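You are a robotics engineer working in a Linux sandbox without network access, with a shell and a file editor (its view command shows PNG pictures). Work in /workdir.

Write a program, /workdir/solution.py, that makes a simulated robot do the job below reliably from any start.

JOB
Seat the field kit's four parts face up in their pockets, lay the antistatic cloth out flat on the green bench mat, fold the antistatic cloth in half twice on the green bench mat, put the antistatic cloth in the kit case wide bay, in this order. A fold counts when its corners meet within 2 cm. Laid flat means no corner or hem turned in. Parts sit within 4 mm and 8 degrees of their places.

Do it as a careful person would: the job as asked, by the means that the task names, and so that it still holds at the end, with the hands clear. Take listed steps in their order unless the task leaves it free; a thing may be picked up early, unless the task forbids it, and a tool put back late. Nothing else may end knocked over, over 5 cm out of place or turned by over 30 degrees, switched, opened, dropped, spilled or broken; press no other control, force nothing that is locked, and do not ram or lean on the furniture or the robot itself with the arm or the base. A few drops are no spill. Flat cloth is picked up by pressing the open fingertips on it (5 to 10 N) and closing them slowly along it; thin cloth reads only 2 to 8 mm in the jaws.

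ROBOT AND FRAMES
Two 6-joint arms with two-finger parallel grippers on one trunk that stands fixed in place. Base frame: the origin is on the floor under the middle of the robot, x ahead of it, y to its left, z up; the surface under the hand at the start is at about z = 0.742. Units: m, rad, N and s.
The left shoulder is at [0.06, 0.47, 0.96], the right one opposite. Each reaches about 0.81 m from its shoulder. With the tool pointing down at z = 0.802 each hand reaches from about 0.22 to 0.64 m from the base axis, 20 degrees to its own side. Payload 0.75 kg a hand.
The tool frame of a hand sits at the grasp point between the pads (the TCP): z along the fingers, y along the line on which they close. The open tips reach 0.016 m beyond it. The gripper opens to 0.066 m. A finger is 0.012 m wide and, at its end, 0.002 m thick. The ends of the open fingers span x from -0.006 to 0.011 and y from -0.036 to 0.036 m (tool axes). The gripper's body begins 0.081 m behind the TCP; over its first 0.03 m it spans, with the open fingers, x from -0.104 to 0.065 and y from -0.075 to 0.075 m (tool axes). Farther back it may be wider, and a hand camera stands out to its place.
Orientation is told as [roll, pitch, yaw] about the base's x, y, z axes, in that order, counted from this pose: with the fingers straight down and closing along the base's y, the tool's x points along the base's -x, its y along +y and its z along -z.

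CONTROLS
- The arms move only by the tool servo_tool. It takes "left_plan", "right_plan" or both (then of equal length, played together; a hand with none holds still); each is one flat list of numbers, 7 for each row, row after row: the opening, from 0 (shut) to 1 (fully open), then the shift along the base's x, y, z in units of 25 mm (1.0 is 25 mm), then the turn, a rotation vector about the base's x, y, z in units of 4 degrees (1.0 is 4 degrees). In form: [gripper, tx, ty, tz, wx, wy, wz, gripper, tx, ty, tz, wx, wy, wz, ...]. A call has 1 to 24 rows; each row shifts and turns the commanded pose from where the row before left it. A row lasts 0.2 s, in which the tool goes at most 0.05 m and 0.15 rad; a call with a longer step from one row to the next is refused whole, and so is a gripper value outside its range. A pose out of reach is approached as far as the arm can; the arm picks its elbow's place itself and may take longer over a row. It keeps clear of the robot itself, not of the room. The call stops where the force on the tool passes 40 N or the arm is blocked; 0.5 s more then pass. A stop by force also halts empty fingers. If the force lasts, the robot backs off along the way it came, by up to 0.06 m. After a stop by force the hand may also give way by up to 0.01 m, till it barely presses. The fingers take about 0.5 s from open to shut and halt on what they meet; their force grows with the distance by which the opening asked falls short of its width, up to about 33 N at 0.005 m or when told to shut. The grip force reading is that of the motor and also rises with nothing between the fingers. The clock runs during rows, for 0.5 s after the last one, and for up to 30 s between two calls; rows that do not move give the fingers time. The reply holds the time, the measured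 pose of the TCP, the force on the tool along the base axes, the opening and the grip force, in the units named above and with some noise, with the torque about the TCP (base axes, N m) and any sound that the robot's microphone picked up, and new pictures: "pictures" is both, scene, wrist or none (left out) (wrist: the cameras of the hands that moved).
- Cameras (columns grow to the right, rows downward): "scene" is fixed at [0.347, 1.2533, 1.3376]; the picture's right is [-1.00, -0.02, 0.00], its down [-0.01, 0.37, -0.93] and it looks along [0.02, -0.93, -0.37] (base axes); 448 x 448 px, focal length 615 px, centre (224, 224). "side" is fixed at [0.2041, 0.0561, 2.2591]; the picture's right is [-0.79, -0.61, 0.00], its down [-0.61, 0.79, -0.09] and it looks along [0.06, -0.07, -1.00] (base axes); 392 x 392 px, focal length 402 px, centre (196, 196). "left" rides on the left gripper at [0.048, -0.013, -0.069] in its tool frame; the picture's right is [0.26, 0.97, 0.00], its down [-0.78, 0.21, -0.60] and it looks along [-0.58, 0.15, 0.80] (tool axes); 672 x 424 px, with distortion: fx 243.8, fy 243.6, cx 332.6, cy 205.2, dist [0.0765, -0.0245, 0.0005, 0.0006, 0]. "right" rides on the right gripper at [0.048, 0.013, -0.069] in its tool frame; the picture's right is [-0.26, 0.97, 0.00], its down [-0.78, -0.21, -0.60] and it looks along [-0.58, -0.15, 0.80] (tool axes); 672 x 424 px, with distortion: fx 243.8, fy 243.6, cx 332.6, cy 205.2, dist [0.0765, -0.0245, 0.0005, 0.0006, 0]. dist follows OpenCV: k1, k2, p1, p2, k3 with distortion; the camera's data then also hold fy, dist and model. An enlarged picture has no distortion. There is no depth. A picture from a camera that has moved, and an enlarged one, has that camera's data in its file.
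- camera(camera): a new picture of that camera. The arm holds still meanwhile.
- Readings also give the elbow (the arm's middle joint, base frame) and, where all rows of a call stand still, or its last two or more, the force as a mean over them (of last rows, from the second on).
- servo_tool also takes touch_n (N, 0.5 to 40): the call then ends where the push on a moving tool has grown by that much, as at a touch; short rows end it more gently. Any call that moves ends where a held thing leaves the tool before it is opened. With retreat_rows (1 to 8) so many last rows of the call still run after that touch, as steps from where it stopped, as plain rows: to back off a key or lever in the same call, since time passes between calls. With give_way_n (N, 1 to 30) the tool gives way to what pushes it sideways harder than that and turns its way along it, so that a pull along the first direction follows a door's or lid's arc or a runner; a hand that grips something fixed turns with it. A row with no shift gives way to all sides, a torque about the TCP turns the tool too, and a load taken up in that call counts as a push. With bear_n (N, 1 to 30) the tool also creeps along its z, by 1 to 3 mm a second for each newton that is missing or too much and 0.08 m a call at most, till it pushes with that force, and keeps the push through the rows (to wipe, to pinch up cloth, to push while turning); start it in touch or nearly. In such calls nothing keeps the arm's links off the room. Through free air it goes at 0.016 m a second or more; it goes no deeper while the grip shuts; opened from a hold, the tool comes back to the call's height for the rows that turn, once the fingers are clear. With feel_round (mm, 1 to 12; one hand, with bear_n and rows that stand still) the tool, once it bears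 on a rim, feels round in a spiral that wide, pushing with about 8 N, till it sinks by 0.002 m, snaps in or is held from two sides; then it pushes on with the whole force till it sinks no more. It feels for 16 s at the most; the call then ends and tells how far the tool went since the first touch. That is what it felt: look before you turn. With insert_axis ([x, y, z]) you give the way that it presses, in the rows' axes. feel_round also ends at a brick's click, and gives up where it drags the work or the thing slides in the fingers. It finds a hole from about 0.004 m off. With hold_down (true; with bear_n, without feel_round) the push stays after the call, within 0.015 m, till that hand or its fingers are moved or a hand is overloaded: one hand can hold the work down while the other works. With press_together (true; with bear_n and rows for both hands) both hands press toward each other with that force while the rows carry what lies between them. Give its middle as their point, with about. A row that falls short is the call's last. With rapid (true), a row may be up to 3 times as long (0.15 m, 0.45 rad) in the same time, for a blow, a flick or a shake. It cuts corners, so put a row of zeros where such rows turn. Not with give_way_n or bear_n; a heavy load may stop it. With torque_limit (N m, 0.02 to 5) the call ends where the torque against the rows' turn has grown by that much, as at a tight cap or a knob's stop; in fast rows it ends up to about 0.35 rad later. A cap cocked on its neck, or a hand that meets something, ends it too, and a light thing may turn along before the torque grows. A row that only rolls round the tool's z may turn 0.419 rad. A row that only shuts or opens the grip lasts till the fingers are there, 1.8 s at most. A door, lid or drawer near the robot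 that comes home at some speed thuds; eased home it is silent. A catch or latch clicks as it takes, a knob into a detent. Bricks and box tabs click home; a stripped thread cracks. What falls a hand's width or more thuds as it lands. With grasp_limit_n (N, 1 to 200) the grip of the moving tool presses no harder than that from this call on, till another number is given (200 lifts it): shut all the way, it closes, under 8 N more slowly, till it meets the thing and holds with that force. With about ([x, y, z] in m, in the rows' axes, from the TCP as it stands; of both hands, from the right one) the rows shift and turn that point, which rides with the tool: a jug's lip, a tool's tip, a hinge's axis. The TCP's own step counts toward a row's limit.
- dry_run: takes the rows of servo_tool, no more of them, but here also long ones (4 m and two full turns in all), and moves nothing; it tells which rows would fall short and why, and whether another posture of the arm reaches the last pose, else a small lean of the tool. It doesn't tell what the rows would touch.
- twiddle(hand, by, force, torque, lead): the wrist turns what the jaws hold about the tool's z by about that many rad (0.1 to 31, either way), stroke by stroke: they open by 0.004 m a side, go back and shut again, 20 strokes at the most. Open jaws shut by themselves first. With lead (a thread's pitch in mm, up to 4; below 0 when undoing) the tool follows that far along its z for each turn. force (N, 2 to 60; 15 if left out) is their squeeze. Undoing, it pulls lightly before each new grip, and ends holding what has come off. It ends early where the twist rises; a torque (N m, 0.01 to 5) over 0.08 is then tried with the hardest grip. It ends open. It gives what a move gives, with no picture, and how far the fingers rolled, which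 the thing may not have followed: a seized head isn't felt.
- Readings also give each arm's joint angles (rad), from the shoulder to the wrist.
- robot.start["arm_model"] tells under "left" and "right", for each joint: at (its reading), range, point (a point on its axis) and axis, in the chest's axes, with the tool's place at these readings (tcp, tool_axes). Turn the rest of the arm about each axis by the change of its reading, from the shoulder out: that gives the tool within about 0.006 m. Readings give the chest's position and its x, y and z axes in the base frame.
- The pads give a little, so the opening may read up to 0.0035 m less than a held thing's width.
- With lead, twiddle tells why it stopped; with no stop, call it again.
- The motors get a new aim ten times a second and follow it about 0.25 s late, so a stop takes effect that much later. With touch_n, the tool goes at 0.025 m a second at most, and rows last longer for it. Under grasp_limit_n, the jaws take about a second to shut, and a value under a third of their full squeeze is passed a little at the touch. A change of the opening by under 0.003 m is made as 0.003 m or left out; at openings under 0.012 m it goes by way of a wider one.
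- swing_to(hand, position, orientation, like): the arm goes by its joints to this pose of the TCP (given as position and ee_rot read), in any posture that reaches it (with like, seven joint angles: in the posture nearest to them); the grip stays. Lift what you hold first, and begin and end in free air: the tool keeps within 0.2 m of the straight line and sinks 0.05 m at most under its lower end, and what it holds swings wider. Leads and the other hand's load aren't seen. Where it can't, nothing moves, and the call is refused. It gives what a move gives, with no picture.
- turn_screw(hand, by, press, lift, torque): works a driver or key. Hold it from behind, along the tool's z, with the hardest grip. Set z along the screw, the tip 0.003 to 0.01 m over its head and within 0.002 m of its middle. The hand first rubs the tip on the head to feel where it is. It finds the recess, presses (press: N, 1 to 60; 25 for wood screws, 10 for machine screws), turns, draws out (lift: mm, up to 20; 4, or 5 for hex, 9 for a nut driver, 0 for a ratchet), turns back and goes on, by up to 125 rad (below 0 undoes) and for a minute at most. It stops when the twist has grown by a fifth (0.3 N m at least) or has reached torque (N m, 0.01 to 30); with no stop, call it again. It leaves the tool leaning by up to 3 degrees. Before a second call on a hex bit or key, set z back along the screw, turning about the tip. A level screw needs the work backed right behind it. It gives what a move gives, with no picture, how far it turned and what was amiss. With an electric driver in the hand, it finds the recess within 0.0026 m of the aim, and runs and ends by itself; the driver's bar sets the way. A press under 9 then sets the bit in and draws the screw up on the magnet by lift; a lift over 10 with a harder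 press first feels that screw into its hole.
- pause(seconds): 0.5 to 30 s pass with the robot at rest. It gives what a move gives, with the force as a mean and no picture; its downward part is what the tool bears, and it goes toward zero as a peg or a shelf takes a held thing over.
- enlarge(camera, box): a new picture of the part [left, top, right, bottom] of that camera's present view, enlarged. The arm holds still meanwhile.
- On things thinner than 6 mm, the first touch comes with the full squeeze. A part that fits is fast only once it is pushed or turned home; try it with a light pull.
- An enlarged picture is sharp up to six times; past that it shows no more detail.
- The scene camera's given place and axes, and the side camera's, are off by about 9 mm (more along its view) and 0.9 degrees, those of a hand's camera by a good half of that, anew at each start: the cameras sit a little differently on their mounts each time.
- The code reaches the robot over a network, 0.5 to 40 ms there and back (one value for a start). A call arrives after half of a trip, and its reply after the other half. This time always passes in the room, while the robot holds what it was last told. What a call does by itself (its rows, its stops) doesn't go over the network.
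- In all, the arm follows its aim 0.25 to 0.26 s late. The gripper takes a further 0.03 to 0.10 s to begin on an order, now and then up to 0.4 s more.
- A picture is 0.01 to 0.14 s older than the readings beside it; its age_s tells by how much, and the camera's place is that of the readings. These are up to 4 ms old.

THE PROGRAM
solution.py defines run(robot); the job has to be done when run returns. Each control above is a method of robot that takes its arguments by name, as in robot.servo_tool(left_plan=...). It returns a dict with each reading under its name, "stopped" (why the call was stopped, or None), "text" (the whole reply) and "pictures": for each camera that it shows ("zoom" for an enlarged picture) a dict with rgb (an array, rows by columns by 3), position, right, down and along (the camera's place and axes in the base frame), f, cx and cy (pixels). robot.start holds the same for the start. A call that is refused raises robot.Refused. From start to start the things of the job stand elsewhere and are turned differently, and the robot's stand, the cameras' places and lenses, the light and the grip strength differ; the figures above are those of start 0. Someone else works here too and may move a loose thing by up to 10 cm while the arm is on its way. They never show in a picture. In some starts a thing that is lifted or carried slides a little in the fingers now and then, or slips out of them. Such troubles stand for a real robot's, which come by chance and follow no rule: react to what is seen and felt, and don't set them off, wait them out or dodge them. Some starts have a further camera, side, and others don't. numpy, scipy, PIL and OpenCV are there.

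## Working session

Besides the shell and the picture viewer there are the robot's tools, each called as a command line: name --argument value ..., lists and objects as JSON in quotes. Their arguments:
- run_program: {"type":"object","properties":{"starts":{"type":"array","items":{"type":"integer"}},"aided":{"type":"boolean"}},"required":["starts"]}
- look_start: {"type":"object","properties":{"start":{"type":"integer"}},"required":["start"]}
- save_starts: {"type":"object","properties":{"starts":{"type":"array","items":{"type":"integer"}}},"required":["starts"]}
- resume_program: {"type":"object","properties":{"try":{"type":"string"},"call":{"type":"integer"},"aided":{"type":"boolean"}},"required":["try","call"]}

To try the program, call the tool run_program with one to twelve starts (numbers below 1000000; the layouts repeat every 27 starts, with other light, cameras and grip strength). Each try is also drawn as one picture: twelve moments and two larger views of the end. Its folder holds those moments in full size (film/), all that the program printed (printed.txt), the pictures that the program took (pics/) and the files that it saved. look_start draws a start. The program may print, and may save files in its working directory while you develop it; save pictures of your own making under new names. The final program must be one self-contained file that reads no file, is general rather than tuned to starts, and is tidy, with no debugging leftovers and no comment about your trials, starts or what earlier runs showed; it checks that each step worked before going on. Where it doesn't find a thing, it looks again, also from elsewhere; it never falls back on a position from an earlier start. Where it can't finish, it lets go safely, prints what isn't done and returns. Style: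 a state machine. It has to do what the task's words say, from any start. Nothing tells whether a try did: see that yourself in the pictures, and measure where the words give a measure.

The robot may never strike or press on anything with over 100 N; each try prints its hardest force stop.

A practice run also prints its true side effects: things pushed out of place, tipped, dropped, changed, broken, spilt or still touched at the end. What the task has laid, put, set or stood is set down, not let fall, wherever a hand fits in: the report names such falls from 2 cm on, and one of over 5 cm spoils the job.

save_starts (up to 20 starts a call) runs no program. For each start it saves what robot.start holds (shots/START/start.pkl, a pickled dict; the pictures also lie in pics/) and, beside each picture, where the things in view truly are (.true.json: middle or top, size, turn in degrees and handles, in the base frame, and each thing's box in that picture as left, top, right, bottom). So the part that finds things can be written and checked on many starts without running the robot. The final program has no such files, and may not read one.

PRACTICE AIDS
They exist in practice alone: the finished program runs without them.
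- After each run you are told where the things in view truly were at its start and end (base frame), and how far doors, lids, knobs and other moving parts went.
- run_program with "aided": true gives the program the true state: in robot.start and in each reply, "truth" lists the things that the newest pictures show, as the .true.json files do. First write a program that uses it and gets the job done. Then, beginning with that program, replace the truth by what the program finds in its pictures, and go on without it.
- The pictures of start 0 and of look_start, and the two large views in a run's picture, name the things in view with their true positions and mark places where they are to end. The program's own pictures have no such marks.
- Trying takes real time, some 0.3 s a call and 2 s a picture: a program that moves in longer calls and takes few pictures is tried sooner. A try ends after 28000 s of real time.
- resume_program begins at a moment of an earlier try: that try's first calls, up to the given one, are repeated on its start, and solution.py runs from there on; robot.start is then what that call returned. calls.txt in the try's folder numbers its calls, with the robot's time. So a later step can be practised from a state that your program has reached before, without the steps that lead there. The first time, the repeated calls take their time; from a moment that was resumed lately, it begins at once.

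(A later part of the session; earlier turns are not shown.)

```bash
cd /workdir && cat src/40_survey.py src/dev_log.py e4.py e6.py
```

```text
# ---------------------------------------------------------------- calibration

MAT_HALF = np.array([0.228, 0.218])
MAT_THICKNESS = 0.002
FINGER_EDGE = np.array([[-0.0067, 0.0, -0.004], [-0.0025, 0.0, 0.016], [0.0074, 0.0, 0.016],
                        [0.0074, 0.0016, 0.016], [0.0109, 0.0125, -0.004]])
SIDES = np.array([[1.0, 0.0], [0.0, 1.0], [-1.0, 0.0], [0.0, -1.0]])


def find_camera_mount(arm, pictures):
    """Where the hand's camera sits, from the open fingers, which stay dark in all its pictures."""
    bright = np.median([picture["rgb"].max(-1) for picture in pictures], 0).astype(np.float32)
    view = View(pictures[0], *arm.told_mount)
    fingers = blobs(bright < (np.percentile(bright, 10) + np.median(bright[:120])) / 2, 3000)[:2]
    if len(fingers) < 2:
        raise Trouble("the fingers don't show in the %s camera" % arm.name)
    arm.fingers = grow(fingers[0] | fingers[1], 4)
    fingers.sort(key=lambda mask: np.nonzero(mask)[1].mean())
    tips, edges, models = [], [], []
    for mask, side in zip(fingers, (-1, 1)):
        edge = outline(mask)
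        tips.append(edge[np.argmax(edge @ (view.pixels([0, 0, 0.06]) - np.argwhere(mask).mean(0)[::-1]))])
        edge = edge[np.linalg.norm(edge - tips[-1], axis=1) < 50]
        edges.append(sharpen(bright, edge, outward(mask, edge), 3.0))
        models.append((FINGER_EDGE + [0, arm.gap / 2, 0]) * [1, side, 1])

    def tip_errors(shift):
        return (view.pixels(np.array([model[2] for model in models]) - shift) - tips).ravel()

    def edge_errors(shift):
        return np.concatenate([distance_to_path(edge, view.pixels(model - shift)) for edge, model in zip(edges, models)])

    rough = least_squares(tip_errors, np.zeros(3), x_scale=0.001)
    fine = least_squares(edge_errors, rough.x, x_scale=0.001, loss="soft_l1")
    if np.median(fine.fun) > 1.5:
        raise Trouble("the fingers' outline in the %s camera isn't clear" % arm.name)
    return arm.told_mount[0] + fine.x


def calibrate(pictures, height):
    """Fits both arms' joint offsets and the mat's place to the mat's border in all pictures."""
    arms = list(pictures)
    seats, sightings = {}, []
    for arm in arms:
        arm.gains = white_balance([picture["rgb"].astype(np.float32) for picture in pictures[arm]])
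        seats[arm] = find_camera_mount(arm, pictures[arm])
        for picture in pictures[arm]:
            view = arm.view(picture)
            points, along = mat_border(view)
            ground = view.on_level(points, height)
            tangent = (view.on_level(points + along, height) - ground)[:, :2]
            sightings.append((arm, arm.joints_at(picture), view.rays(points), ground[:, :2],
                              np.arctan2(tangent[:, 1], tangent[:, 0])))
    ground, angles = np.vstack([s[3] for s in sightings]), np.concatenate([s[4] for s in sightings])
    if len(ground) < 200:
        raise Trouble("too little of the mat's border is seen")
    yaw = np.angle(np.exp(4j * angles).sum()) / 4
    centre = np.percentile(ground, [5, 95], axis=0).mean(0)
    sides = [np.round((s[4] - yaw) / (np.pi / 2) + 1).astype(int) % 4 for s in sightings]
    first = np.r_[centre, yaw, height, MAT_HALF, np.zeros(18)]
    spread = np.r_[1.0, 1.0, 1.0, 0.004, 0.001, 0.001, np.tile([0.02, 0.015, 0.02, 0.05, 0.04, 0.06] + [0.008] * 3, 2)]

    def apply(numbers):
        for arm, own in zip(arms, numbers[6:].reshape(2, 9)):
            arm.offsets, twist = own[:6].copy(), turn(own[6:])
            arm.mount = arm.TIP + twist @ (seats[arm] - arm.TIP), twist @ arm.told_mount[1]

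    def errors(numbers):
        apply(numbers)
        mat, found = Frame(*numbers[:3]), []
        for (arm, joints, rays, _, _), side in zip(sightings, sides):
            eye, axes = arm.eye(joints)
            points = meet_level(eye, rays @ axes.T, numbers[3])
            beyond = (mat.to_local(points)[:, :2] * SIDES[side]).sum(1) - numbers[4:6][side % 2]
            found.append(beyond * 240 / np.linalg.norm(points - eye, axis=1))
        return np.concatenate(found)

    numbers = first
    for scale in (20.0, 4.0, 1.0):
        def weighed(x):
            found = errors(x)
            return np.r_[np.sign(found) * scale * np.sqrt(np.log1p((found / scale) ** 2)), 3 * (x - first) / spread]
        numbers = least_squares(weighed, numbers, x_scale=np.minimum(spread, 0.02), max_nfev=15).x
    found = abs(errors(numbers))
    if np.mean(found < 2.0) < 0.7:
        raise Trouble("the pictures of the mat don't agree")
    return Frame(*numbers[:3]), numbers[3], np.median(found)


import pickle, time
class Logged:
    def __init__(s,robot):
        s.robot=robot; s.start=robot.start; s.Refused=robot.Refused; s.log=[('start',{},robot.start,None)]; s.truth={}; s.f=open('log.txt','w'); s.upd(robot.start); s.t=0; s.t0=time.time()
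    def upd(s,r):
        for t in r.get('truth',[]) or []: s.truth[t['name']]=t
    def __getattr__(s,name):
        def f(**kw):
            r=getattr(s.robot,name)(**kw); s.upd(r); s.t=r.get('time',s.t)
            s.log.append((name,kw,r,None))
            if r['stopped'] and 'as much as was asked' not in r['stopped']: s.say('STOP',r['stopped'][:200])
            return r
        return f
    def say(s,*a):
        with np.printoptions(precision=4,suppress=True,linewidth=200): print(len(s.log)-1,'t%.0f'%s.t,*[round(x,4) if isinstance(x,float) else x for x in a],file=s.f,flush=True)
    def save(s,extra=None):
        s.say('real',time.time()-s.t0)
        out=[]
        for n,kw,r,_ in s.log:
            r=dict(r); r['pictures']={c:dict(p,rgb=cv2.imencode('.jpg',p['rgb'],[1,97,cv2.IMWRITE_JPEG_SAMPLING_FACTOR,cv2.IMWRITE_JPEG_SAMPLING_FACTOR_444])[1]) for c,p in (r.get('pictures') or {}).items()}; out.append((n,kw,r))
        pickle.dump((out,extra),open('log.pkl','wb'))
def park(arm): return np.array([0.27,0.5*arm.side,1.05]),tool_axes(0.0)
def survey(rig):
    st=rig.robot.start; height=0.742
    pts=[]
    for arm in rig.arms:
        v=arm.view(st['pictures'][arm.name]); pts.append(v.on_level(mat_border(v)[0],height)[:,:2])
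    centre=np.percentile(np.vstack(pts),[5,95],axis=0).mean(0); log('rough mat',centre)
    pictures={}
    for arm,other in (rig.arms[::-1],rig.arms):
        pictures[arm]=[]
        for k,(radius,swing,z,twist,tilt) in enumerate([(0.38,0.1,1.29,0.0,-0.15),(0.50,0.2,1.21,-0.5,0.0),(0.42,-0.25,1.13,0.5,0.0),(0.52,-0.3,1.2,0.2,-0.1),(0.55,-0.05,1.12,-0.4,0.4),(0.45,0.15,1.1,-0.9,0.1)]):
            b=arm.bearing(centre)-arm.side*swing
            tip=at(arm.kin.shoulder[:2]+radius*direction(b),z)
            yaw=heading(centre-tip[:2])*0.5+0.5*b-arm.side*twist
            axes=tool_axes(yaw,tilt); pose=tip+axes[:,2]*(arm.kin.hand+TIP_LENGTH),axes
            paths={arm:[pose]}
            if k==0: paths[other]=[park(other)]
            rig.move(paths); rig.grip({arm:1})
            pictures[arm].append(rig.picture(arm))
    t=time.process_time()
    mat,z,e=calibrate(pictures,height); log('mat',mat.numbers(),z,e,'cpu',time.process_time()-t)
    for a in rig.arms: log(a.name,np.degrees(a.offsets).round(1),(a.mount[0]-a.told_mount[0])*1e3,a.gains)
    return mat,z
SIDE=0.32
class W: k=0
def cloth_mask(rgb):
    red,blue,bright=tints(rgb)
    return (red>0.2)&(blue>-0.07)&(blue>0.3*red-0.25)&(bright>35),bright
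def resample(c,step=0.003):
    c=np.vstack([c,c[:1]]); s=np.r_[0,np.cumsum(np.linalg.norm(np.diff(c,axis=0),axis=1))]; t=np.arange(0,s[-1],step)
    return np.stack([np.interp(t,s,c[:,0]),np.interp(t,s,c[:,1])],1)
def cross(a,b): return a[...,0]*b[...,1]-a[...,1]*b[...,0]
class Tip:
    def __init__(s,point,inward,angle,index): s.point,s.inward,s.angle,s.index=point,inward,angle,index
class Shape:
    def __init__(s,c):
        from scipy.ndimage import gaussian_filter1d
        c=resample(gaussian_filter1d(c,1.2,axis=0,mode='wrap')); s.area=cross(c,np.roll(c,-1,0)).sum()/2
        if s.area<0: c=c[::-1]; s.area=-s.area
        s.c=c; s.centre=c.mean(0); k=13; a=np.roll(c,k,0)-c; b=np.roll(c,-k,0)-c
        ang=np.arctan2(cross(b,a),(a*b).sum(1))%(2*np.pi); s.tips=[]
        for i in np.argsort(ang):
            if ang[i]>2.45: break
            if all(np.linalg.norm(c[i]-t.point)>0.03 for t in s.tips): s.tips.append(Tip(c[i],unit(unit(a[i])+unit(b[i])),ang[i],i))
        d=np.linalg.norm(c[:,None]-c,axis=-1); s.length=d.max()
    def depth(s,p): return cv2.pointPolygonTest(s.c.astype(np.float32),(float(p[0]),float(p[1])),True)
    def between(s,a,b): return np.roll(s.c,-a.index,0)[:(b.index-a.index)%len(s.c)+1]
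    def hems(s):
        out=[]
        for a,b in itertools.permutations(s.tips,2):
            l=np.linalg.norm(b.point-a.point)
            if not 0.265<l<0.345: continue
            bow=abs(cross(s.between(a,b)-a.point,unit(b.point-a.point))).max()
            sq=sorted([abs(a.angle-1.62),abs(b.angle-1.62)])
            if bow<0.03 and sq[0]<0.35: out.append((abs(l-0.312)/0.02+bow/0.015+sq[0]/0.2+sq[1]/0.8,a,b))
        return sorted(out,key=lambda h:h[0])
def over(arm,target,tilt,z=1.35):
    b=arm.bearing(target); d=np.linalg.norm(np.asarray(target[:2])-arm.kin.shoulder[:2])
    r=np.clip(d-0.10,0.2,0.405); axes=tool_axes(b,tilt)
    return at(arm.kin.shoulder[:2]+r*direction(b),z)+axes[:,2]*0.216,axes
def look_cloth(rig,tag,target):
    L,R=rig.arms
    for a in rig.arms: a.opening=FULL_OPENING
    lp=over(L,W.mat.centre+[-0.05,0.05],0.15); lp=(lp[0]-at(direction(L.bearing(lp[0])),0)*0.05,lp[1])
    rig.move({L:[lp],R:[over(R,target,-0.15)]},0.22); rig.grip({a:FULL_OPENING for a in rig.arms})
    views=[rig.look(L),rig.look(R)]
    rig.move({R:[over(R,target,0.25)]}); rig.grip({R:FULL_OPENING}); views.append(rig.look(R))
    ch=Chart((0.18,-0.8),(0.82,0.25),W.z+0.002,0.0015); num=den=0; ims=0
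    for v in views:
        rgb,shown=ch.draw(v); m,br=cloth_mask(rgb); d=ch.points-v.position
        w=shrink(shown&(br>40),3)*(d[...,2]/np.linalg.norm(d,axis=-1))**12
        num=num+w*m; den=den+w; ims=ims+w[...,None]*rgb
    im=np.clip(ims/(den[...,None]+1e-12),0,255).astype(np.uint8)
    m=blobs(grow(shrink(shrink(grow(num>0.5*den+1e-12,2),2),1),1),500)[0]; sh=Shape(ch.places(outline(m)))
    W.im,W.ch,W.tag=im,ch,tag
    t=rig.robot.truth.get('antistatic cloth')
    if t:
        for i,p in enumerate(t['own_corners']): cv2.circle(im,tuple(ch.cells(p).round().astype(int).tolist()),3,(0,0,255),-1)
        log(tag,np.array(t['own_corners']).tolist(),t['lies_open'],t['top_z']); W.tag+=' %.2f'%t['lies_open']
    log('area %.4f len %.3f'%(sh.area,sh.length),[(t.point.round(3).tolist(),round(np.degrees(t.angle))) for t in sh.tips])
    W.k+=1; draw(); W.sh=sh
    return sh
def draw(marks=()):
    if not hasattr(W,'im'): return
    for p,line,o in marks:
        n=direction(line+np.pi/2)*o/2; cv2.line(W.im,*[tuple(W.ch.cells(q).round().astype(int).tolist()) for q in (p-n,p+n)],(255,255,0),2)
    y0=int(W.ch.cells([0,W.mat.centre[1]-0.5])[0]); im=W.im[:400,max(y0,0):y0+510][::-1,::-1].copy(); cv2.putText(im,W.tag,(5,25),0,0.8,(255,0,0),2)
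    cv2.imwrite('m%02d.png'%W.k,im[:,:,::-1])
BODY=np.array([[x,y,-0.097] for x,y in((-0.104,0.04),(-0.104,-0.04),(0.0,0.075),(0.0,-0.075),(0.065,0.05),(0.065,-0.05))])
def clear(p,R): return p[2]+(BODY@R.T)[:,2].min()>W.z+0.006
def face(arm,xy,line,near=None):
    b=arm.bearing(xy); yaw=b+wrap(line-b,np.pi); best=None
    for f in np.arange(0,1.01,0.1):
        y=yaw+(b-yaw)*f; p=arm.leaning(at(xy,W.z-0.003),y,0,0.9)
        if p and arm.reaches(p[0]+0.06*UP,p[1]): return y,p[1]
    return None
def pinch(rig,jobs,opening=0.04,force=6,steps=3):
    faces={a:face(a,xy,line) for a,(xy,line) in jobs.items()}
    draw([(jobs[a][0],faces[a][0],opening) for a in jobs])
    goal={a:(at(xy,W.z+0.004),faces[a][1]) for a,(xy,line) in jobs.items()}
    for a in jobs: a.opening=opening; a.yaw=faces[a][0]
    rig.move({a:[(g[0]+0.09*UP,g[1]),(g[0]+0.03*UP,g[1])] for a,g in goal.items()},0.22)
    rig.settle({a:(g[0]+0.025*UP,g[1]) for a,g in goal.items()},0.002,2)
    rig.move({a:[g] for a,g in goal.items()},0.06); rig.settle(goal,0.002,1)
    rig.grip({a:opening for a in jobs},2,bear_n=force); log('pressed',[(a.name,((a.pose()[0]-goal[a][0])*1e3).round(1)) for a in jobs])
    plan=[]
    for g in np.linspace(opening,0,steps+1)[1:]: plan+=[float(g/FULL_OPENING),0,0,0,0,0,0]
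    r=rig.robot.servo_tool(**{a.name+'_plan':plan for a in jobs},bear_n=force)
    for a in jobs: a.opening=0; a.read(r)
    log('closed',[(a.name,a.gap,((a.pose()[0]-goal[a][0])*1e3).round(1),'tilt %.2f'%np.arccos(-goal[a][1][2,2])) for a in jobs])
    s=rig.move({a:[(g[0]+0.04*UP,g[1])] for a,g in goal.items()},0.08,pictures='wrist'); log('lifted',[a.gap for a in jobs])
    ok=not s and all(a.gap>0.0012 for a in jobs)
    if not ok:
        log('PINCHFAIL'); rig.move({a:[(g[0]+0.01*UP,g[1])] for a,g in goal.items()},0.08); release(rig,list(jobs))
    return ok
def carry(arm,p,yaw):
    b=arm.bearing(p)
    for t in np.arange(0,1.5,0.04):
        R=turn(np.array([np.sin(b),-np.cos(b),0])*t)@tool_axes(yaw)
        if arm.reaches(p,R):
            p=np.array(p)
            while not clear(p,R): p[2]+=0.002
            return p,R
    raise Trouble('reach %s %s'%(arm.name,p))
def release(rig,arms,o=0.03):
    rig.grip({a:o for a in arms},2)
    rig.move({a:[(a.pose()[0]+0.06*UP,a.pose()[1])] for a in arms},0.1)
def hang_drag(rig,body):
    a=rig.right; x=W.mat.centre[0]-0.09; y=W.mat.centre[1]; p=a.pose()[0]
    yaw=a.yaw+wrap(np.pi/2-heading(body)); 
    if abs(yaw-0.3)>2.3: yaw=wrap(yaw)
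    if abs(yaw-0.3)>2.3: yaw=wrap(yaw,np.pi)
    if yaw<-1: yaw+=np.pi
    y0=y-0.36
    path=[carry(a,at(p,W.z+0.15),a.yaw),carry(a,at((p[:2]+[x,y0])/2,W.z+0.33),(a.yaw+yaw)/2),carry(a,np.array([x,y0,W.z+0.46]),yaw)]
    s=rig.move({a:path},0.2) or rig.grip({a:0},3)
    s=s or rig.move({a:[carry(a,np.array([x,y0+0.47*u,W.z+0.45-0.41*u]),yaw) for u in (0.25,0.5,0.75,1)]+[carry(a,np.array([x,y+0.18,W.z+0.01]),yaw)]},0.15)
    release(rig,[a])
def lay(rig,depth,stretch=0.05):
    A=L,R=rig.arms; d=L.pose()[0]-R.pose()[0]; w=np.linalg.norm(d[:2]); rot=wrap(np.pi/2-heading(d)); yaw={a:a.yaw+rot for a in A}
    near=W.mat.centre[0]-MAT_HALF[0]; yl=W.mat.centre[1]+MAT_HALF[1]-0.028
    x0=near-0.02; x1=near+0.015+depth; mid=(L.pose()[0]+R.pose()[0])/2
    def pair(c,w,r=rot): 
        u=direction(heading(d)+r); return {a:carry(a,c+at(u,0)*a.side*w/2,a.yaw+r) for a in A}
    def go(ps,v,**o): return rig.move({a:[p[a] for p in ps] for a in A},v,**o)
    top=np.array([x0+0.03,yl-w/2-stretch/2,W.z+depth+0.05]); w-=0.005
    s=go([pair(at(mid+(top-mid)*u,W.z+h),w,rot*u) for u,h in((0.05,0.14),(0.35,0.24),(0.7,depth+0.05),(1,depth+0.05))],0.18)
    if not s:
        r=go([pair(top,w+stretch)],0.05,touch_n=3.0); w2=np.linalg.norm(L.pose()[0]-R.pose()[0]); log('stretch %.3f -> %.3f'%(w,w2),bool(r),[a.gap for a in A],rig.robot.log[-1][2]['left_force'],rig.robot.log[-1][2]['right_force'])
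        w=w2-0.004; rig.robot.camera(camera='scene'); yc=yl-w/2
        s=go([pair(np.array([x0+(x1-x0)*u,yc,W.z+h]),w) for u,h in((0,depth+0.01),(0.3,depth*0.72),(0.6,depth*0.38),(0.88,0.035),(1,0.012))],0.12)
    log('laid',[a.gap for a in A])
    if s: rig.move({a:[carry(a,at(a.pose()[0]*0.5+0.5*at(W.mat.centre+[-0.08,0.17*a.side],0),W.z+0.03),yaw[a])] for a in A})
    release(rig,A)
def grab(t,inset=0.024): return t.point+inset*t.inward,heading(t.inward)
def tow(rig,t,to):
    R=rig.right
    if pinch(rig,{R:grab(t)}): rig.move({R:[carry(R,at(to,W.z+0.03),R.yaw),carry(R,at(to,W.z+0.01),R.yaw)]},0.1); release(rig,[R])
def assign(rig,a,b):
    L,R=rig.arms; opts=[(p,q) for p,q in((a,b),(b,a)) if face(L,*p) and face(R,*q) and abs(wrap(heading(p[0]-q[0])-np.pi/2))<1.75]
    return min(opts,key=lambda o:o[1][0][1]-o[0][0][1]) if opts else None
def flatten_step(rig,sh,rng):
    L,R=rig.arms; cover=sh.area/SIDE**2
    if cover>0.42:
        for score,a,b in sorted(sh.hems(),key=lambda h:h[0]+8*(h[1].point[0]+h[2].point[0])*(cover>0.8)):
            o=assign(rig,grab(a),grab(b)); log('hem',score,a.point,b.point,bool(o))
            if o:
                if pinch(rig,{L:o[0],R:o[1]}): lay(rig,SIDE-0.015,0.04); return 'hem'
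                return 'hemfail'
    ends=max(itertools.combinations(sh.tips,2),key=lambda p:np.linalg.norm(p[0].point-p[1].point)) if len(sh.tips)>1 else None
    if ends and sh.length>0.36:
        g,c=sorted(ends,key=lambda t:-t.point[1]); axis=unit(g.point-c.point); skew=wrap(heading(c.inward)-heading(axis)); log('kite',np.degrees(c.angle),np.degrees(skew))
        if 1.25<c.angle<1.95:
            if sh.length<0.41: q=grab(c)
            else:
                sg=-1 if skew>0 else 1
                j=(c.index-sg*28)%len(sh.c); t=unit(sh.c[(j+4)%len(sh.c)]-sh.c[j-4]); n=np.array([-t[1],t[0]]); q=sh.c[j]+0.022*n,heading(n)+0.8*sg
            o=assign(rig,grab(g),q)
            if o:
                if pinch(rig,{L:o[0],R:o[1]}): lay(rig,0.265,0.05); return 'kite'
                return 'kitefail'
        t=c
    else:
        T=[t for t in sh.tips if t.point[1]>W.mat.centre[1]-0.44 and face(R,*grab(t))]
        t=min(T,key=lambda t:t.angle-6*np.linalg.norm(t.point-sh.centre)+rng.normal()*0.1+(4*t.point[1] if sh.length>0.28 else 0))
    if pinch(rig,{R:grab(t)}): hang_drag(rig,t.inward); return 'drag'
    return 'dragfail'
```

```bash
cd /workdir && cat e8.py e8m.py e9.py e9m.py e10m.py dev.py mkres.py pm.py mm.py t.py
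```

```text
SIDE=0.345
def refine(sh,t):
    n=len(sh.c); lines=[]
    for sg in (1,-1):
        p=sh.c[(t.index+sg*np.arange(4,22))%n]; m=p.mean(0); d=np.linalg.svd(p-m)[2][0]; lines.append((m,d*np.sign(d@(m-t.point))))
    (m1,d1),(m2,d2)=lines; k=cross(m2-m1,d2)/(cross(d1,d2)+1e-9); p=m1+k*d1
    return (p if np.linalg.norm(p-t.point)<0.009 else t.point),d1,d2
def hems(s):
    out=[]
    for a,b in itertools.permutations(s.tips,2):
        l=np.linalg.norm(b.point-a.point)
        if not 0.275<l<0.365: continue
        bow=abs(cross(s.between(a,b)-a.point,unit(b.point-a.point))).max()
        sq=sorted([abs(a.angle-1.62),abs(b.angle-1.62)])
        if bow<0.03 and sq[0]<0.35: out.append((abs(l-0.338)/0.02+bow/0.015+sq[0]/0.2+sq[1]/0.8,a,b))
    return sorted(out,key=lambda h:h[0])
def carry(arm,p,yaw):
    b=arm.bearing(p); yaw=b+np.clip(yaw-b,-2.6,2.6)
    for t in np.arange(0,1.5,0.04):
        R=turn(np.array([np.sin(b),-np.cos(b),0])*t)@tool_axes(yaw)
        if arm.reaches(p,R):
            p=np.array(p)
            while not clear(p,R): p[2]+=0.002
            return p,R
    raise Trouble('reach %s %s'%(arm.name,p))
def close_on(rig,slides,force):
    A=list(slides)
    for attempt in range(4):
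        rig.grip({a:a.opening for a in A},6 if attempt==0 else 3,bear_n=force)
        n=max(int(np.ceil(max(a.opening for a in A)/0.004)),1); plans={}
        for a in A:
            sh=slides[a]*a.opening/2/n/0.025+[0,0,1e-3]; plans[a.name+'_plan']=[float(x) for o in np.linspace(a.opening,0,n+1)[1:] for x in (o/FULL_OPENING,*sh,0,0,0)]+[0,0,0,1e-3,0,0,0]*3
        r=rig.robot.servo_tool(**plans,bear_n=force)
        for a in A: a.read(r); a.opening=0 if not r['stopped'] else min(a.gap,a.opening)
        if not r['stopped']: break
    for a in A: a.opening=0
def pinch(rig,options,force=10,partner=None):
    todo={a:list(o) for a,o in options.items()}; held={}; first=True; marks=[]
    while todo:
        jobs={a:o.pop(0) for a,o in todo.items()}; faces={a:face(a,j[0],j[1]) for a,j in jobs.items()}
        if None in faces.values(): break
        goal={a:(at(j[0],W.z+0.004),faces[a][1]) for a,j in jobs.items()}; slides={}
        for a,j in jobs.items():
            a.opening=j[2]; a.yaw=faces[a][0]; marks.append((j[0],a.yaw,j[2])); y=goal[a][1][:,1]*[1,1,0]
            other=[o[0][0] for b,o in options.items() if b is not a]
            slides[a]=y*np.clip(3*(y[:2]@unit(other[0]-j[0])),-1,1) if other else y*0
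        if first: rig.move({a:[(g[0]+0.09*UP,g[1]),(g[0]+0.03*UP,g[1])] for a,g in goal.items()},0.22)
        else: rig.move({a:[(g[0]+0.02*UP,g[1])] for a,g in goal.items()},0.1)
        first=False
        rig.settle({a:(g[0]+0.02*UP,g[1]) for a,g in goal.items()},0.002,2)
        rig.move({a:[g] for a,g in goal.items()},0.06); rig.settle(goal,0.0015,2)
        close_on(rig,slides,force); g1={a:a.gap for a in jobs}
        rig.move({a:[(a.pose()[0]+0.016*UP,goal[a][1])] for a in jobs},0.05,pictures='wrist')
        for a,j in jobs.items():
            ok=a.gap>0.0012; log('P',a.name,j[3],'tilt %.2f'%np.arccos(-goal[a][1][2,2]),g1[a],a.gap,'OK' if ok else 'fail')
            if ok: held[a]=j; del todo[a]
        if any(not o for o in todo.values()): break
    draw(marks)
    if todo: release(rig,list(options)); return None
    return held
def lay(rig,depth,w=None,twist=0,height=0.012,sweep=0):
    A=L,R=rig.arms; d=L.pose()[0]-R.pose()[0]; rot=wrap(np.pi/2-heading(d)); probe=w is None; w0=np.linalg.norm(d[:2]); w=w0 if probe else w
    near=W.mat.centre[0]-MAT_HALF[0]; yl=W.mat.centre[1]+MAT_HALF[1]-0.028
    x0=near-0.02; x1=near+0.015+depth; mid=(L.pose()[0]+R.pose()[0])/2
    def pair(c,w,r=rot,tw=0): 
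        u=direction(heading(d)+r); return {a:carry(a,c+at(u,0)*a.side*w/2,a.yaw+r-a.side*tw) for a in A}
    def go(ps,v,**o): return rig.move({a:[p[a] for p in ps] for a in A},v,**o)
    top=np.array([x0+0.03,yl-w/2-0.03*probe,W.z+depth+0.05])
    s=go([pair(at(mid+(top-mid)*u,W.z+h),w0-0.005,rot*u) for u,h in((0.05,0.14),(0.35,0.24),(0.7,depth+0.05),(1,depth+0.05))]+[pair(top,w+0.008*probe)],0.18)
    if not s:
        if probe:
            r=go([pair(top,w+0.07)],0.05,touch_n=4.0); w2=np.linalg.norm(L.pose()[0]-R.pose()[0]); log('stretch %.3f -> %.3f'%(w,w2),bool(r),[a.gap for a in A]); w=w2-0.004
        yc=yl-w/2
        s=go([pair(np.array([x0+(x1-x0)*u,yc,W.z+h]),w,rot,twist*k) for u,h,k in((0,depth+0.01,0.3),(0.3,depth*0.72,0.7),(0.6,depth*0.38,1),(0.88,0.04,1),(1,height,1))],0.12)
    log('laid',[a.gap for a in A])
    if s: rig.move({a:[carry(a,at(a.pose()[0]*0.5+0.5*at(W.mat.centre+[-0.08,0.17*a.side],0),W.z+0.03),a.yaw+rot)] for a in A})
    rig.grip({a:0.022 for a in A},2,pictures='wrist')
    if sweep and not s:
        g={a:carry(a,at(a.pose()[0]+[0.035,0.008*a.side,0],W.z+0.007),a.yaw+rot-a.side*twist) for a in A}
        rig.move({a:[(g[a][0]-[0.03,0.008*a.side,0],g[a][1]),g[a]] for a in A},0.05)
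    rig.move({a:[(a.pose()[0]+0.06*UP,a.pose()[1])] for a in A},0.1)
SPECS={'D30':(12.5,12.5,'d',30),'D40':(17,17,'d',40),'D24':(10,10,'d',24),'X30':(10,17,'x',30),'X30o':(10,11,'x',30),'X40':(11,22,'x',40),'A30':(13,13,'a',30),'BIG':(22,22,'d',44)}
def spec(p,u,v,name):
    a,b,k,o=SPECS[name]; line={'d':heading(u+v),'x':heading(u),'a':heading(u-v)}[k]
    return p+(a*u+b*v)/1000,line,o/1000,name
def plain(t,insets=(0.024,0.032,0.04)): return [(t.point+i*t.inward,heading(t.inward),0.04,'plain') for i in insets]
def assign(rig,a,b):
    L,R=rig.arms; opts=[(p,q) for p,q in((a,b),(b,a)) if face(L,*p[0][:2]) and face(R,*q[0][:2]) and abs(wrap(heading(p[0][0]-q[0][0])-np.pi/2))<1.75]
    return min(opts,key=lambda o:o[1][0][0][1]-o[0][0][0][1]) if opts else None
def flatten_step(rig,sh,rng):
    L,R=rig.arms; cover=sh.area/SIDE**2
    if cover>0.38:
        for score,a,b in sorted(hems(sh),key=lambda h:h[0]+12*(h[1].point[0]+h[2].point[0])*(cover>0.72)):
            names=[str(n) for n in rng.permutation(['D30','D24','X30','X30o','X40','A30'])[:2]]+['D40','BIG']; opts=[]
            for t,k in((a,0),(b,1)):
                p,d1,d2=refine(sh,t); u,v=(d1,d2) if k==0 else (d2,d1)
                opts.append([spec(p,u,v,n) for n in names] if abs(t.angle-1.62)<0.2 and cover>0.72 else plain(t))
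            o=assign(rig,*opts); log('hem',score,a.point,b.point,bool(o))
            if o:
                held=pinch(rig,{L:o[0],R:o[1]})
                if not held: return 'hemfail'
                tw=0 if held[L][3][0]=='X' else [0,np.pi/2][rng.integers(2)]; h=[0.01,0.025][rng.integers(2)]; sw=rng.integers(2)
                lay(rig,SIDE-0.02,np.linalg.norm(held[L][0]-held[R][0]),tw,h,sw); return '%s %s t%d h%d s%d'%(held[L][3],held[R][3],tw>0,h*1000,sw)
    ends=max(itertools.combinations(sh.tips,2),key=lambda p:np.linalg.norm(p[0].point-p[1].point)) if len(sh.tips)>1 else None
    if ends and sh.length>0.37:
        g,c=sorted(ends,key=lambda t:-t.point[1]); axis=unit(g.point-c.point); skew=wrap(heading(c.inward)-heading(axis)); log('kite',np.degrees(c.angle),np.degrees(skew))
        if 1.25<c.angle<1.95:
            if sh.length<0.42: q=plain(c)
            else:
                sg=-1 if skew>0 else 1
                j=(c.index-sg*26)%len(sh.c); t=unit(sh.c[(j+4)%len(sh.c)]-sh.c[j-4]); n=np.array([-t[1],t[0]]); q=[(sh.c[j]+i*n,heading(n)+0.8*sg,0.04,'P') for i in(0.022,0.028)]
            o=assign(rig,plain(g),q)
            if o:
                if pinch(rig,{L:o[0],R:o[1]}): lay(rig,0.28); return 'kite'
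                return 'kitefail'
        t=c
    else:
        T=[t for t in sh.tips if t.point[1]>W.mat.centre[1]-0.44 and face(R,*grab(t))]
        t=min(T,key=lambda t:t.angle-6*np.linalg.norm(t.point-sh.centre)+rng.normal()*0.1+(12*t.point[1] if sh.centre[1]>W.mat.centre[1]-0.15 else 0))
    if pinch(rig,{R:plain(t)}): hang_drag(rig,t.inward); return 'drag'
    return 'dragfail'
def run(robot):
    global log
    robot=Logged(robot); log=robot.say; rig=Rig(robot); rng=np.random.default_rng(int(robot.start['pictures']['left']['rgb'].sum()))
    try:
        W.mat,W.z=survey(rig); tag='heap'; target=W.mat.centre+[-0.03,-0.33]
        for k in range(11):
            sh=look_cloth(rig,tag,target)
            if k==10: break
            tag=flatten_step(rig,sh,rng); target=W.mat.centre+[-0.05,-0.0] if tag!='dragfail' else sh.centre
    finally: robot.save({a.name:(a.offsets,a.mount,a.gains) for a in rig.arms})
class Pinch:
    def __init__(s,point,closing,opening,rise=0.0,name='',facing=None,lean=0.0):
        s.point,s.closing,s.opening,s.rise,s.name,s.facing,s.lean=point,unit(closing),opening,rise,name,facing,lean
def can_press(arm,tip,R):
    return all(arm.reaches(tip+R[:,2]*d,R) for d in (0.02,-0.05)) and arm.joints_for(tip,R)[2]>0.62
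def pinch_pose(arm,p,most=0.7):
    b=arm.bearing(p.point); pref=b if p.facing is None else p.facing
    yaw=pref+wrap(heading(p.closing)+np.pi/2-pref,np.pi); yaw=b+wrap(yaw-b); tip=at(p.point,W.z); toward=wrap(b-yaw,np.pi); sg=np.sign(np.cos(yaw-b))
    for cost,dev,tilt in sorted((t+2*d,d,t) for d in np.arange(0,min(most,abs(toward))+0.01,0.1) for t in np.arange(p.lean,0.76,0.05)):
        y=yaw+dev*np.sign(toward); R=tool_axes(y,sg*tilt)
        if can_press(arm,tip,R) and clear(tip,R): return y,turn(np.cross(at(p.closing,0),UP)*p.rise/p.opening)@R
    return None
def pinch(rig,options,force=10,least=0.0012,limit=200):
    todo={a:list(o) for a,o in options.items()}; held={}; first=True; marks=[]
    while todo:
        jobs={a:o.pop(0) for a,o in todo.items()}; faces={a:pinch_pose(a,j) for a,j in jobs.items()}
        if None in faces.values(): log('no pose'); break
        goal={a:(at(j.point,W.z+0.005+j.rise),faces[a][1]) for a,j in jobs.items()}; slides={}
        for a,j in jobs.items():
            a.opening=j.opening; a.yaw=faces[a][0]; marks.append((j.point,a.yaw,j.opening)); y=goal[a][1][:,1]*[1,1,0]
            other=[o[0].point for b,o in options.items() if b is not a]
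            slides[a]=y*np.clip(1.5*(y[:2]@unit(other[0]-j.point)),-1,1) if other else y*np.sign(y[:2]@j.closing)*(j.rise>0)
        if first: rig.move({a:[(g[0]+0.09*UP,g[1]),(g[0]+0.03*UP,g[1])] for a,g in goal.items()},0.22)
        else: rig.move({a:[(g[0]+0.02*UP,g[1])] for a,g in goal.items()},0.1)
        first=False
        rig.settle({a:(g[0]+0.02*UP,g[1]) for a,g in goal.items()},0.002,2)
        rig.move({a:[g] for a,g in goal.items()},0.06); rig.settle(goal,0.0015,2)
        close_on(rig,slides,force,limit); g1={a:a.gap for a in jobs}
        rig.move({a:[(a.pose()[0]+0.035*UP,goal[a][1])] for a in jobs},0.05,pictures='wrist')
        for a,j in jobs.items():
            ok=a.gap>least; log('P',a.name,j.name,'tilt %.2f'%np.arccos(-goal[a][1][2,2]),g1[a],a.gap,'OK' if ok else 'fail')
            if ok: held[a]=j; del todo[a]
        if any(not o for o in todo.values()): break
    draw(marks)
    if todo: release(rig,list(options)); return None
    return held
def quad(sh):
    box=cv2.boxPoints(cv2.minAreaRect(sh.c.astype(np.float32))).astype(float); m=box.mean(0)
    box=box[np.argsort([wrap(heading(p-m)-np.pi/2+np.pi)  for p in box])]
    lines=[]
    for a,b in zip(box,np.roll(box,-1,0)):
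        u=unit(b-a); s=(sh.c-a)@u/np.linalg.norm(b-a); d=cross(u,sh.c-a); p=sh.c[(s>0.1)&(s<0.9)&(d<0.05)]; c=p.mean(0); lines.append((c,np.linalg.svd(p-c)[2][0]))
    out=[]
    for (m1,d1),(m2,d2) in zip(np.roll(lines,1,0),lines): out.append(m1+d1*cross(m2-m1,d2)/cross(d1,d2))
    out=np.array(out); o=lambda v: out[np.argmax((out-m)@v)]
    return o([-1,1]),o([-1,-1]),o([1,-1]),o([1,1])
def shift_pose(a,base,p):
    tip,R=base; b=a.bearing(p)
    for t in np.arange(0,1.2,0.04):
        Q=turn(np.array([np.sin(b),-np.cos(b),0])*t)@R
        if a.reaches(p,Q): return p,Q
    raise Trouble('reach')
def hang_fold(rig,held,end,way,half=0.1725,pitch=0.0,rot=None):
    A=list(held); base={a:a.pose() for a in A}; mid=np.mean([base[a][0][:2] for a in A],0); off={a:base[a][0][:2]-mid for a in A}; log('span',2*np.linalg.norm(off[A[0]]))
    d=off[A[0]]; rot=wrap(heading(way)+np.pi/2-heading(d),np.pi) if rot is None else rot+wrap(heading(way)+np.pi/2-heading(d)-rot,np.pi); Rz=about(2,rot)
    def pair(c,h,k=1,pt=0): 
        Q=about(2,rot*k); P=turn(np.cross(UP,at(way,0))*pt)
        return {a:shift_pose(a,(None,P@Q@base[a][1]),at(c,W.z+h)+Q@at(off[a],0)) for a in A}
    def go(ps,v,**o): return rig.move({a:[p[a] for p in ps] for a in A},v,**o)
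    start=end-way*(half+0.02)
    s=go([pair(mid,half*0.5,0),pair(mid,half+0.035,0),pair((mid+start)/2,half+0.035,0.5),pair(start,half+0.035)],0.1); rig.grip({a:0 for a in A},3,pictures='both'); log('hung',[a.gap for a in A])
    s=go([pair(start+(end-start)*u,h,1,pitch*u) for u,h in((0,half),(0.3,half*0.75),(0.6,half*0.42),(0.88,0.035),(1,0.014))],0.08)
    rig.grip({a:0.024 for a in A},2,pictures='wrist')
    rig.move({a:[(a.pose()[0]+0.06*UP+at(way,0)*0.01,a.pose()[1])] for a in A},0.1)
def zoom(rig,a,p,size):
    v=a.view(rig.picture(a)); px=v.pixels(at(p,W.z)); r=size/2*243/np.linalg.norm(at(p,W.z)-v.position)
    rig.robot.enlarge(camera=a.name,box=[int(max(px[0]-r*1.58,0)),int(max(px[1]-r,0)),int(min(px[0]+r*1.58,671)),int(min(px[1]+r,423))])
def scene_zoom(rig,p,size):
    pic=rig.robot.start['pictures']['scene']; ax=np.array([pic['right'],pic['down'],pic['along']]); l=ax@(p-np.array(pic['position'])); c=l[:2]/l[2]*pic['f']+[pic['cx'],pic['cy']]; r=size/2*pic['f']/l[2]
    rig.robot.enlarge(camera='scene',box=[int(max(c[0]-r,0)),int(max(c[1]-r,0)),int(min(c[0]+r,447)),int(min(c[1]+r,447))])
def K(robot): return (np.array(robot.truth['antistatic cloth']['own_corners'])*1e3-[0,0,742]).round().astype(int).tolist()
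def close_on(rig,slides,force,limit=200):
    A=list(slides); rig.grip({a:a.opening for a in A},6,bear_n=force)
    start={a:a.pose()[0] for a in A}; wide={a:a.opening for a in A}; led={a:np.zeros(3) for a in A}; n=int(np.ceil(max(wide.values())/0.009)); trace=[]
    for k in range(0 if any(s.any() for s in slides.values()) else 1,n+1):
        plans={}
        for a in A:
            behind=slides[a]*wide[a]/2*max(k-1,0)/n-(a.pose()[0]-start[a])*[1,1,0]
            step=slides[a]*(0.008 if k==0 else wide[a]/2/n)+0.7*behind+[0,0,1e-4]; led[a]+=step; o=wide[a]*(1-k/n)
            plans[a.name+'_plan']=[float(x) for q in ((a.opening+o)/2,o) for x in (q/FULL_OPENING,*(step/0.05),0,0,0)]; a.opening=o
        r=rig.robot.servo_tool(**plans,bear_n=force,grasp_limit_n=limit)
        for a in A:
            a.read(r)
            if r['stopped']: led[a]=(a.pose()[0]-start[a])
        trace.append([(round(a.gap*1e3),round(float((a.pose()[0]-start[a])@slides[a])*1e3)) for a in A])
    plans={a.name+'_plan':[0,*[float(x) for x in ((a.pose()[0]-start[a]-led[a])*[0.8,0.8,0]+[0,0,0.006])/0.025],0,0,0]+[0,0,0,1e-3,0,0,0]*2 for a in A}
    r=rig.robot.servo_tool(**plans)
    for a in A: a.read(r)
    log('close',trace,[a.gap for a in A])
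def rub(rig,a,p,d,force=4,opening=0.04,closing=None):
    j=Pinch(p,np.array([d[1],-d[0]]) if closing is None else closing,max(opening,1e-3)); yaw,Q=pinch_pose(a,j); g=at(p,W.z+0.012),Q; a.opening=opening
    rig.move({a:[(g[0]+0.06*UP,Q),(g[0]+0.01*UP,Q)]}); rig.move({a:[g]},0.06)
    rig.grip({a:opening},5,bear_n=force); p0=a.pose()[0]; u=at(unit(d),0)
    for k in range(8):
        left=np.linalg.norm(d)-(a.pose()[0]-p0)@u
        if left<0.002: break
        s=u*min(left+0.002,0.03)/2/0.025
        r=rig.robot.servo_tool(**{a.name+'_plan':[float(x) for x in (opening/FULL_OPENING,*s,0,0,0)]*2},bear_n=force); a.read(r)
    rig.move({a:[(a.pose()[0]+0.08*UP-0.01*u,Q)]},0.1,pictures='wrist'); log('rubbed',K(rig.robot))
def run(robot):
    global log
    robot=Logged(robot); log=robot.say; rig=resumed(robot); L,R=rig.arms
    try:
        near=W.mat.centre[0]-MAT_HALF[0]; left=W.mat.centre[1]+MAT_HALF[1]
        sh=look_cloth(rig,'flat',W.mat.centre+[-0.05,0]); nl,nr,fr,fl=quad(sh); log('quad',nl,nr,fr,fl)
        ml,mr=(nl+fl)/2,(nr+fr)/2; u=unit(ml-mr); v=np.array([u[1],-u[0]])
        if W.start!=0: opt={L:[Pinch(ml-i*u,v,o,0,'ridge') for i,o in((0.014,0.034),(0.018,0.04),(0.024,0.05))],R:[Pinch(mr+i*u,v,o,0,'ridge') for i,o in((0.014,0.034),(0.018,0.04),(0.024,0.05))]}
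        else: opt={L:[Pinch(ml-i*u,-u,o,0.0015,'scoop') for i,o in((0.011,0.03),(0.013,0.034),(0.016,0.04))],R:[Pinch(mr+i*u,u,o,0.0015,'scoop') for i,o in((0.011,0.03),(0.013,0.034),(0.016,0.04))]}
        held=pinch(rig,opt)
        hang_fold(rig,held,np.array([near+0.03,left-0.19]),np.array([-1.0,0]),pitch=0.5)
        sh=look_cloth(rig,'fold1',W.mat.centre+[-0.1,0]); nl,nr,fr,fl=quad(sh); log('quad',nl,nr,fr,fl); zoom(rig,R,fr,0.2)
        mn,mf=(nl+nr)/2,(fl+fr)/2; u=unit(mf-mn); v=np.array([u[1],-u[0]])
        opt={L:[Pinch(mn+i*u,u,o,0.003,'scoopfold') for i,o in((0.012,0.036),(0.016,0.044))]}
        if W.start==4: opt[R]=[Pinch(mf-i*u,v,o,0,'ridge2',0.0) for i,o in((0.02,0.04),(0.024,0.05))]
        else: opt[R]=[Pinch(mf-i*u,-u,o,0.003,'scoop2',None,0.3) for i,o in((0.016,0.044),(0.02,0.052))]
        held=pinch(rig,opt)
        hang_fold(rig,held,np.array([near+0.19,min(left-0.03,0.03)]),np.array([0,1.0]))
        sh=look_cloth(rig,'fold2',W.mat.centre+[-0.05,0.03]); nl,nr,fr,fl=quad(sh); log('quad',nl,nr,fr,fl); zoom(rig,R,sh.centre,0.25)
        rig.move({R:[park(R)]})
        m=(nl+fl)/2; u=unit((nr+fr)/2-m)
        held=pinch(rig,{L:[Pinch(m+i*u,u,o,0.005,'packet',0.0) for i,o in((0.014,0.044),(0.018,0.052))]})
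        base=L.pose(); bay=W.mat.to_base([0.065,0.362]); p=base[0]
        P=lambda x,y,h: shift_pose(L,base,np.array([x,y,W.z+h]))
        if W.start==4:
            rig.move({L:[P(p[0],p[1]-0.03,0.1),P(p[0],p[1]-0.06,0.21)]},0.1); rig.grip({L:0},3,pictures='both')
            rig.move({L:[P(bay[0],bay[1]-0.13,0.2),P(bay[0],bay[1]-0.04,0.13),P(bay[0],bay[1]+0.04,0.06),P(bay[0],bay[1]+0.08,0.018)]},0.08)
        else:
            rig.move({L:[P(p[0]+0.03,p[1]+0.0,0.06),P(bay[0]-0.02,bay[1]-0.16,0.075),P(bay[0]+0.01,bay[1]-0.07,0.075)]},0.08); rig.grip({L:0},3,pictures='both')
            rig.move({L:[P(bay[0]+0.005,bay[1]+0.04,0.05),P(bay[0],bay[1]+0.08,0.018)]},0.08)
        release(rig,[L]); rig.move({L:[over(L,bay,0.0,1.25)]}); rig.grip({L:FULL_OPENING},2); zoom(rig,L,bay,0.3); log(robot.truth['antistatic cloth']['own_corners'],robot.truth['antistatic cloth']['lies_open'])
    finally: robot.save({a.name:(a.offsets,a.mount,a.gains) for a in rig.arms})
WHICH=4
def run(robot):
    global log
    robot=Logged(robot); log=robot.say; rig=resumed(robot); L,R=rig.arms
    try:
        near=W.mat.centre[0]-MAT_HALF[0]; left=W.mat.centre[1]+MAT_HALF[1]
        sh=look_cloth(rig,'fold1',W.mat.centre+[-0.1,0]); nl,nr,fr,fl=quad(sh); log('quad',nl,nr,fr,fl)
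        mn,mf=(nl+nr)/2,(fl+fr)/2; u=unit(mf-mn); v=np.array([u[1],-u[0]])
        opt={L:[Pinch(mn+i*u,u,o,0.002,'scoopfold',None,0.25) for i,o in((0.008,0.032),(0.014,0.044))]}
        opt[R]=[Pinch(mf-i*u,-u,o,0.003,'scoop2',None,0.2) for i,o in((0.022,0.062),(0.024,0.064))]
        held=pinch(rig,opt,8)
        way=direction(np.radians(15))
        hang_fold(rig,held,np.array([near+0.23,0.0]),way,rot=-1.3)
        sh=look_cloth(rig,'fold2',W.mat.centre+[-0.05,0.03]); zoom(rig,R,sh.centre,0.3); scene_zoom(rig,at(sh.centre,W.z),0.3)
        rig.move({R:[park(R)]})
        C=sh.c[np.argmax(sh.c@direction(np.radians(60)))]; u=unit(sh.centre-C)
        held=pinch(rig,{L:[Pinch(C+i*u,u,o,0.003,'packet',None) for i,o in((0.016,0.044),(0.02,0.052))]},8)
        base=L.pose(); bay=W.mat.to_base([0.065,0.362]); p=base[0]
        P=lambda x,y,h: shift_pose(L,base,np.array([x,y,W.z+h]))
        end=bay+[0.075,0.075]
        rig.move({L:[P(p[0]+0.03,p[1]+0.04,0.06)]},0.08); scene_zoom(rig,L.pose()[0]-0.04*UP,0.3)
        rig.move({L:[P(end[0]-0.07,end[1]-0.12,0.07)]},0.08); scene_zoom(rig,L.pose()[0]-0.04*UP,0.3)
        rig.move({L:[P(end[0]-0.04,end[1]-0.03,0.05)]},0.08); scene_zoom(rig,L.pose()[0]-0.04*UP,0.3)
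        rig.move({L:[P(end[0]-0.015,end[1],0.035),P(end[0],end[1],0.018)]},0.08); log(L.gap)
        release(rig,[L],0.02); rig.move({L:[over(L,bay,0.0,1.25)]}); rig.grip({L:FULL_OPENING},2); scene_zoom(rig,at(bay,W.z),0.3); zoom(rig,L,bay,0.3); log(robot.truth['antistatic cloth']['own_corners'],robot.truth['antistatic cloth']['lies_open'])
    finally: robot.save({a.name:(a.offsets,a.mount,a.gains) for a in rig.arms})
import glob,pickle,sys
exec(''.join(open(f).read() for f in sorted(glob.glob('/workdir/src/[0-9]*.py'))))
np.set_printoptions(suppress=True,precision=4,linewidth=170)
class FakeRobot:
    def __init__(s,start): s.start=start
def load(run):
    L,extra=pickle.load(open(glob.glob(f'/workdir/runs/{run}')[0]+'/log.pkl','rb'))
    for n,kw,r in L:
        for p in r['pictures'].values(): p['rgb']=cv2.imdecode(p['rgb'],1)
    st=L[0][2]
    if 'arm_model' not in st or 'left' not in st['pictures'] or 'right' not in st['pictures']: st=pickle.load(open('/workdir/shots/%s/start.pkl'%run.split('start')[1],'rb'))
    rig=Rig(FakeRobot(st))
    for a in rig.arms:
        if extra and a.name in extra: a.offsets,a.mount,a.gains=extra[a.name]
    V={i:getattr(rig,kw['camera']).view(list(r['pictures'].values())[0]) for i,(n,kw,r) in enumerate(L) if n in('camera','enlarge') and kw['camera'] in('left','right')}
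    return L,rig,V,extra
def ortho(v,x0,x1,y0,y1,z,res):
    X,Y=np.meshgrid(np.arange(x1,x0,-res),np.arange(y1,y0,-res),indexing='ij')
    px=v.pixels(np.stack([X,Y,np.full_like(X,z)],-1)).astype(np.float32)
    return np.clip(cv2.remap(v.rgb,px[...,0],px[...,1],cv2.INTER_CUBIC),0,255).astype(np.uint8)
def show(ims,cols,out='/workdir/v/a.png',sc=1):
    h=max(i.shape[0] for i in ims); w=max(i.shape[1] for i in ims)
    ims=[cv2.copyMakeBorder(np.clip(i,0,255).astype(np.uint8),0,h-i.shape[0]+2,0,w-i.shape[1]+2,0) for i in ims]
    while len(ims)%cols: ims.append(np.zeros_like(ims[0]))
    m=np.vstack([np.hstack(ims[r:r+cols]) for r in range(0,len(ims),cols)])[:,:,::-1]
    cv2.imwrite(out,m if sc==1 else cv2.resize(m,None,fx=sc,fy=sc,interpolation=cv2.INTER_AREA))
from dev import *
import base64,zlib
D={}
for name in sys.argv[1:]:
    L,rig,V,extra=load(name)
    pics={rig.right:[],rig.left:[]}
    for n,kw,r in L:
        if n=='camera' and kw['camera'] in('left','right'):
            a=getattr(rig,kw['camera'])
            if len(pics[a])<6: pics[a].append(r['pictures'][a.name])
    for a in rig.arms: a.offsets=np.zeros(6); a.mount=a.told_mount
    mat,z,e=calibrate(pics,0.742)
    st={k:v for k,v in L[0][2].items() if k not in('text','truth')}; st['pictures']={c:{k:(v.tolist() if hasattr(v,'tolist') else v) for k,v in p.items() if k!='rgb'} for c,p in st['pictures'].items()}
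    D[int(name.split('start')[1])]=(int(name.split('start')[1]),st,mat.numbers().tolist(),float(z),{a.name:(a.offsets.tolist(),[m.tolist() for m in a.mount],a.gains.tolist(),np.packbits(a.fingers).tobytes(),a.fingers.shape) for a in rig.arms})
    print(name,mat.numbers(),z,e)
open('res.py','w').write('''
def resumed(robot):
    import base64,zlib
    W.start,st,m,z,A=pickle.loads(zlib.decompress(base64.b64decode(%r)))[WHICH]
    robot.start=st; rig=Rig(robot); W.mat=Frame(*m); W.z=z
    r=robot.pause(seconds=0.5)
    for a in rig.arms:
        o,mt,g,f,sh=A[a.name]; a.offsets=np.array(o); a.mount=tuple(np.array(x) for x in mt); a.gains=np.array(g,np.float32); a.fingers=np.unpackbits(np.frombuffer(f,np.uint8))[:sh[0]*sh[1]].reshape(sh)>0
        a.read(r); a.opening=FULL_OPENING if a.gap>0.06 else (0 if a.gap<0.01 else a.gap)
    return rig
'''%base64.b64encode(zlib.compress(pickle.dumps(D))))
import sys,glob,os,re
# pm.py RUN cols scale regex -> montage of the program's pictures
fs=[f for f in sorted(glob.glob(f'runs/{sys.argv[1]}/pics/*.png')) if re.search(sys.argv[4],os.path.basename(f))]
os.system(f'python cat_im.py v/a.png {sys.argv[2]} {sys.argv[3]} '+' '.join(fs))
import sys,glob,cv2,numpy as np
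# usage: run-prefix scale starts... -> v/a.png rows = starts
run,sc=sys.argv[1],float(sys.argv[2]); rows=[]
for s in sys.argv[3:]:
    s,_,rng=s.partition(':'); fs=sorted(glob.glob(f'runs/{run}_start{s}/m*.png'))
    if rng: a,b=rng.split('-'); fs=fs[int(a):int(b) if b else None]
    ims=[cv2.resize(cv2.imread(f)[:,:int(__import__("os").environ.get("WW",999))],None,fx=sc,fy=sc,interpolation=cv2.INTER_AREA) for f in fs]
    h=max(i.shape[0] for i in ims); r=np.hstack([cv2.copyMakeBorder(i,0,h-i.shape[0]+2,0,2,0) for i in ims]); cv2.putText(r,s,(3,h-5),0,0.6,(255,255,255),2); rows.append(r)
w=max(r.shape[1] for r in rows); cv2.imwrite('v/a.png',np.vstack([cv2.copyMakeBorder(r,0,0,0,w-r.shape[1],0) for r in rows]))
from dev import *
L,rig,V,extra=load(sys.argv[1])
for i,(n,kw,r) in list(enumerate(L))[int(sys.argv[2]):int(sys.argv[3])]:
    if n=='servo_tool':
        for a in rig.arms: a.read(r)
        print(i,'%.1f'%r['time'],kw.get('bear_n'),*[((a.pose()[0]*1e3).round(0),a.gap,r[a.name+'_force'][2]) for a in rig.arms])
```

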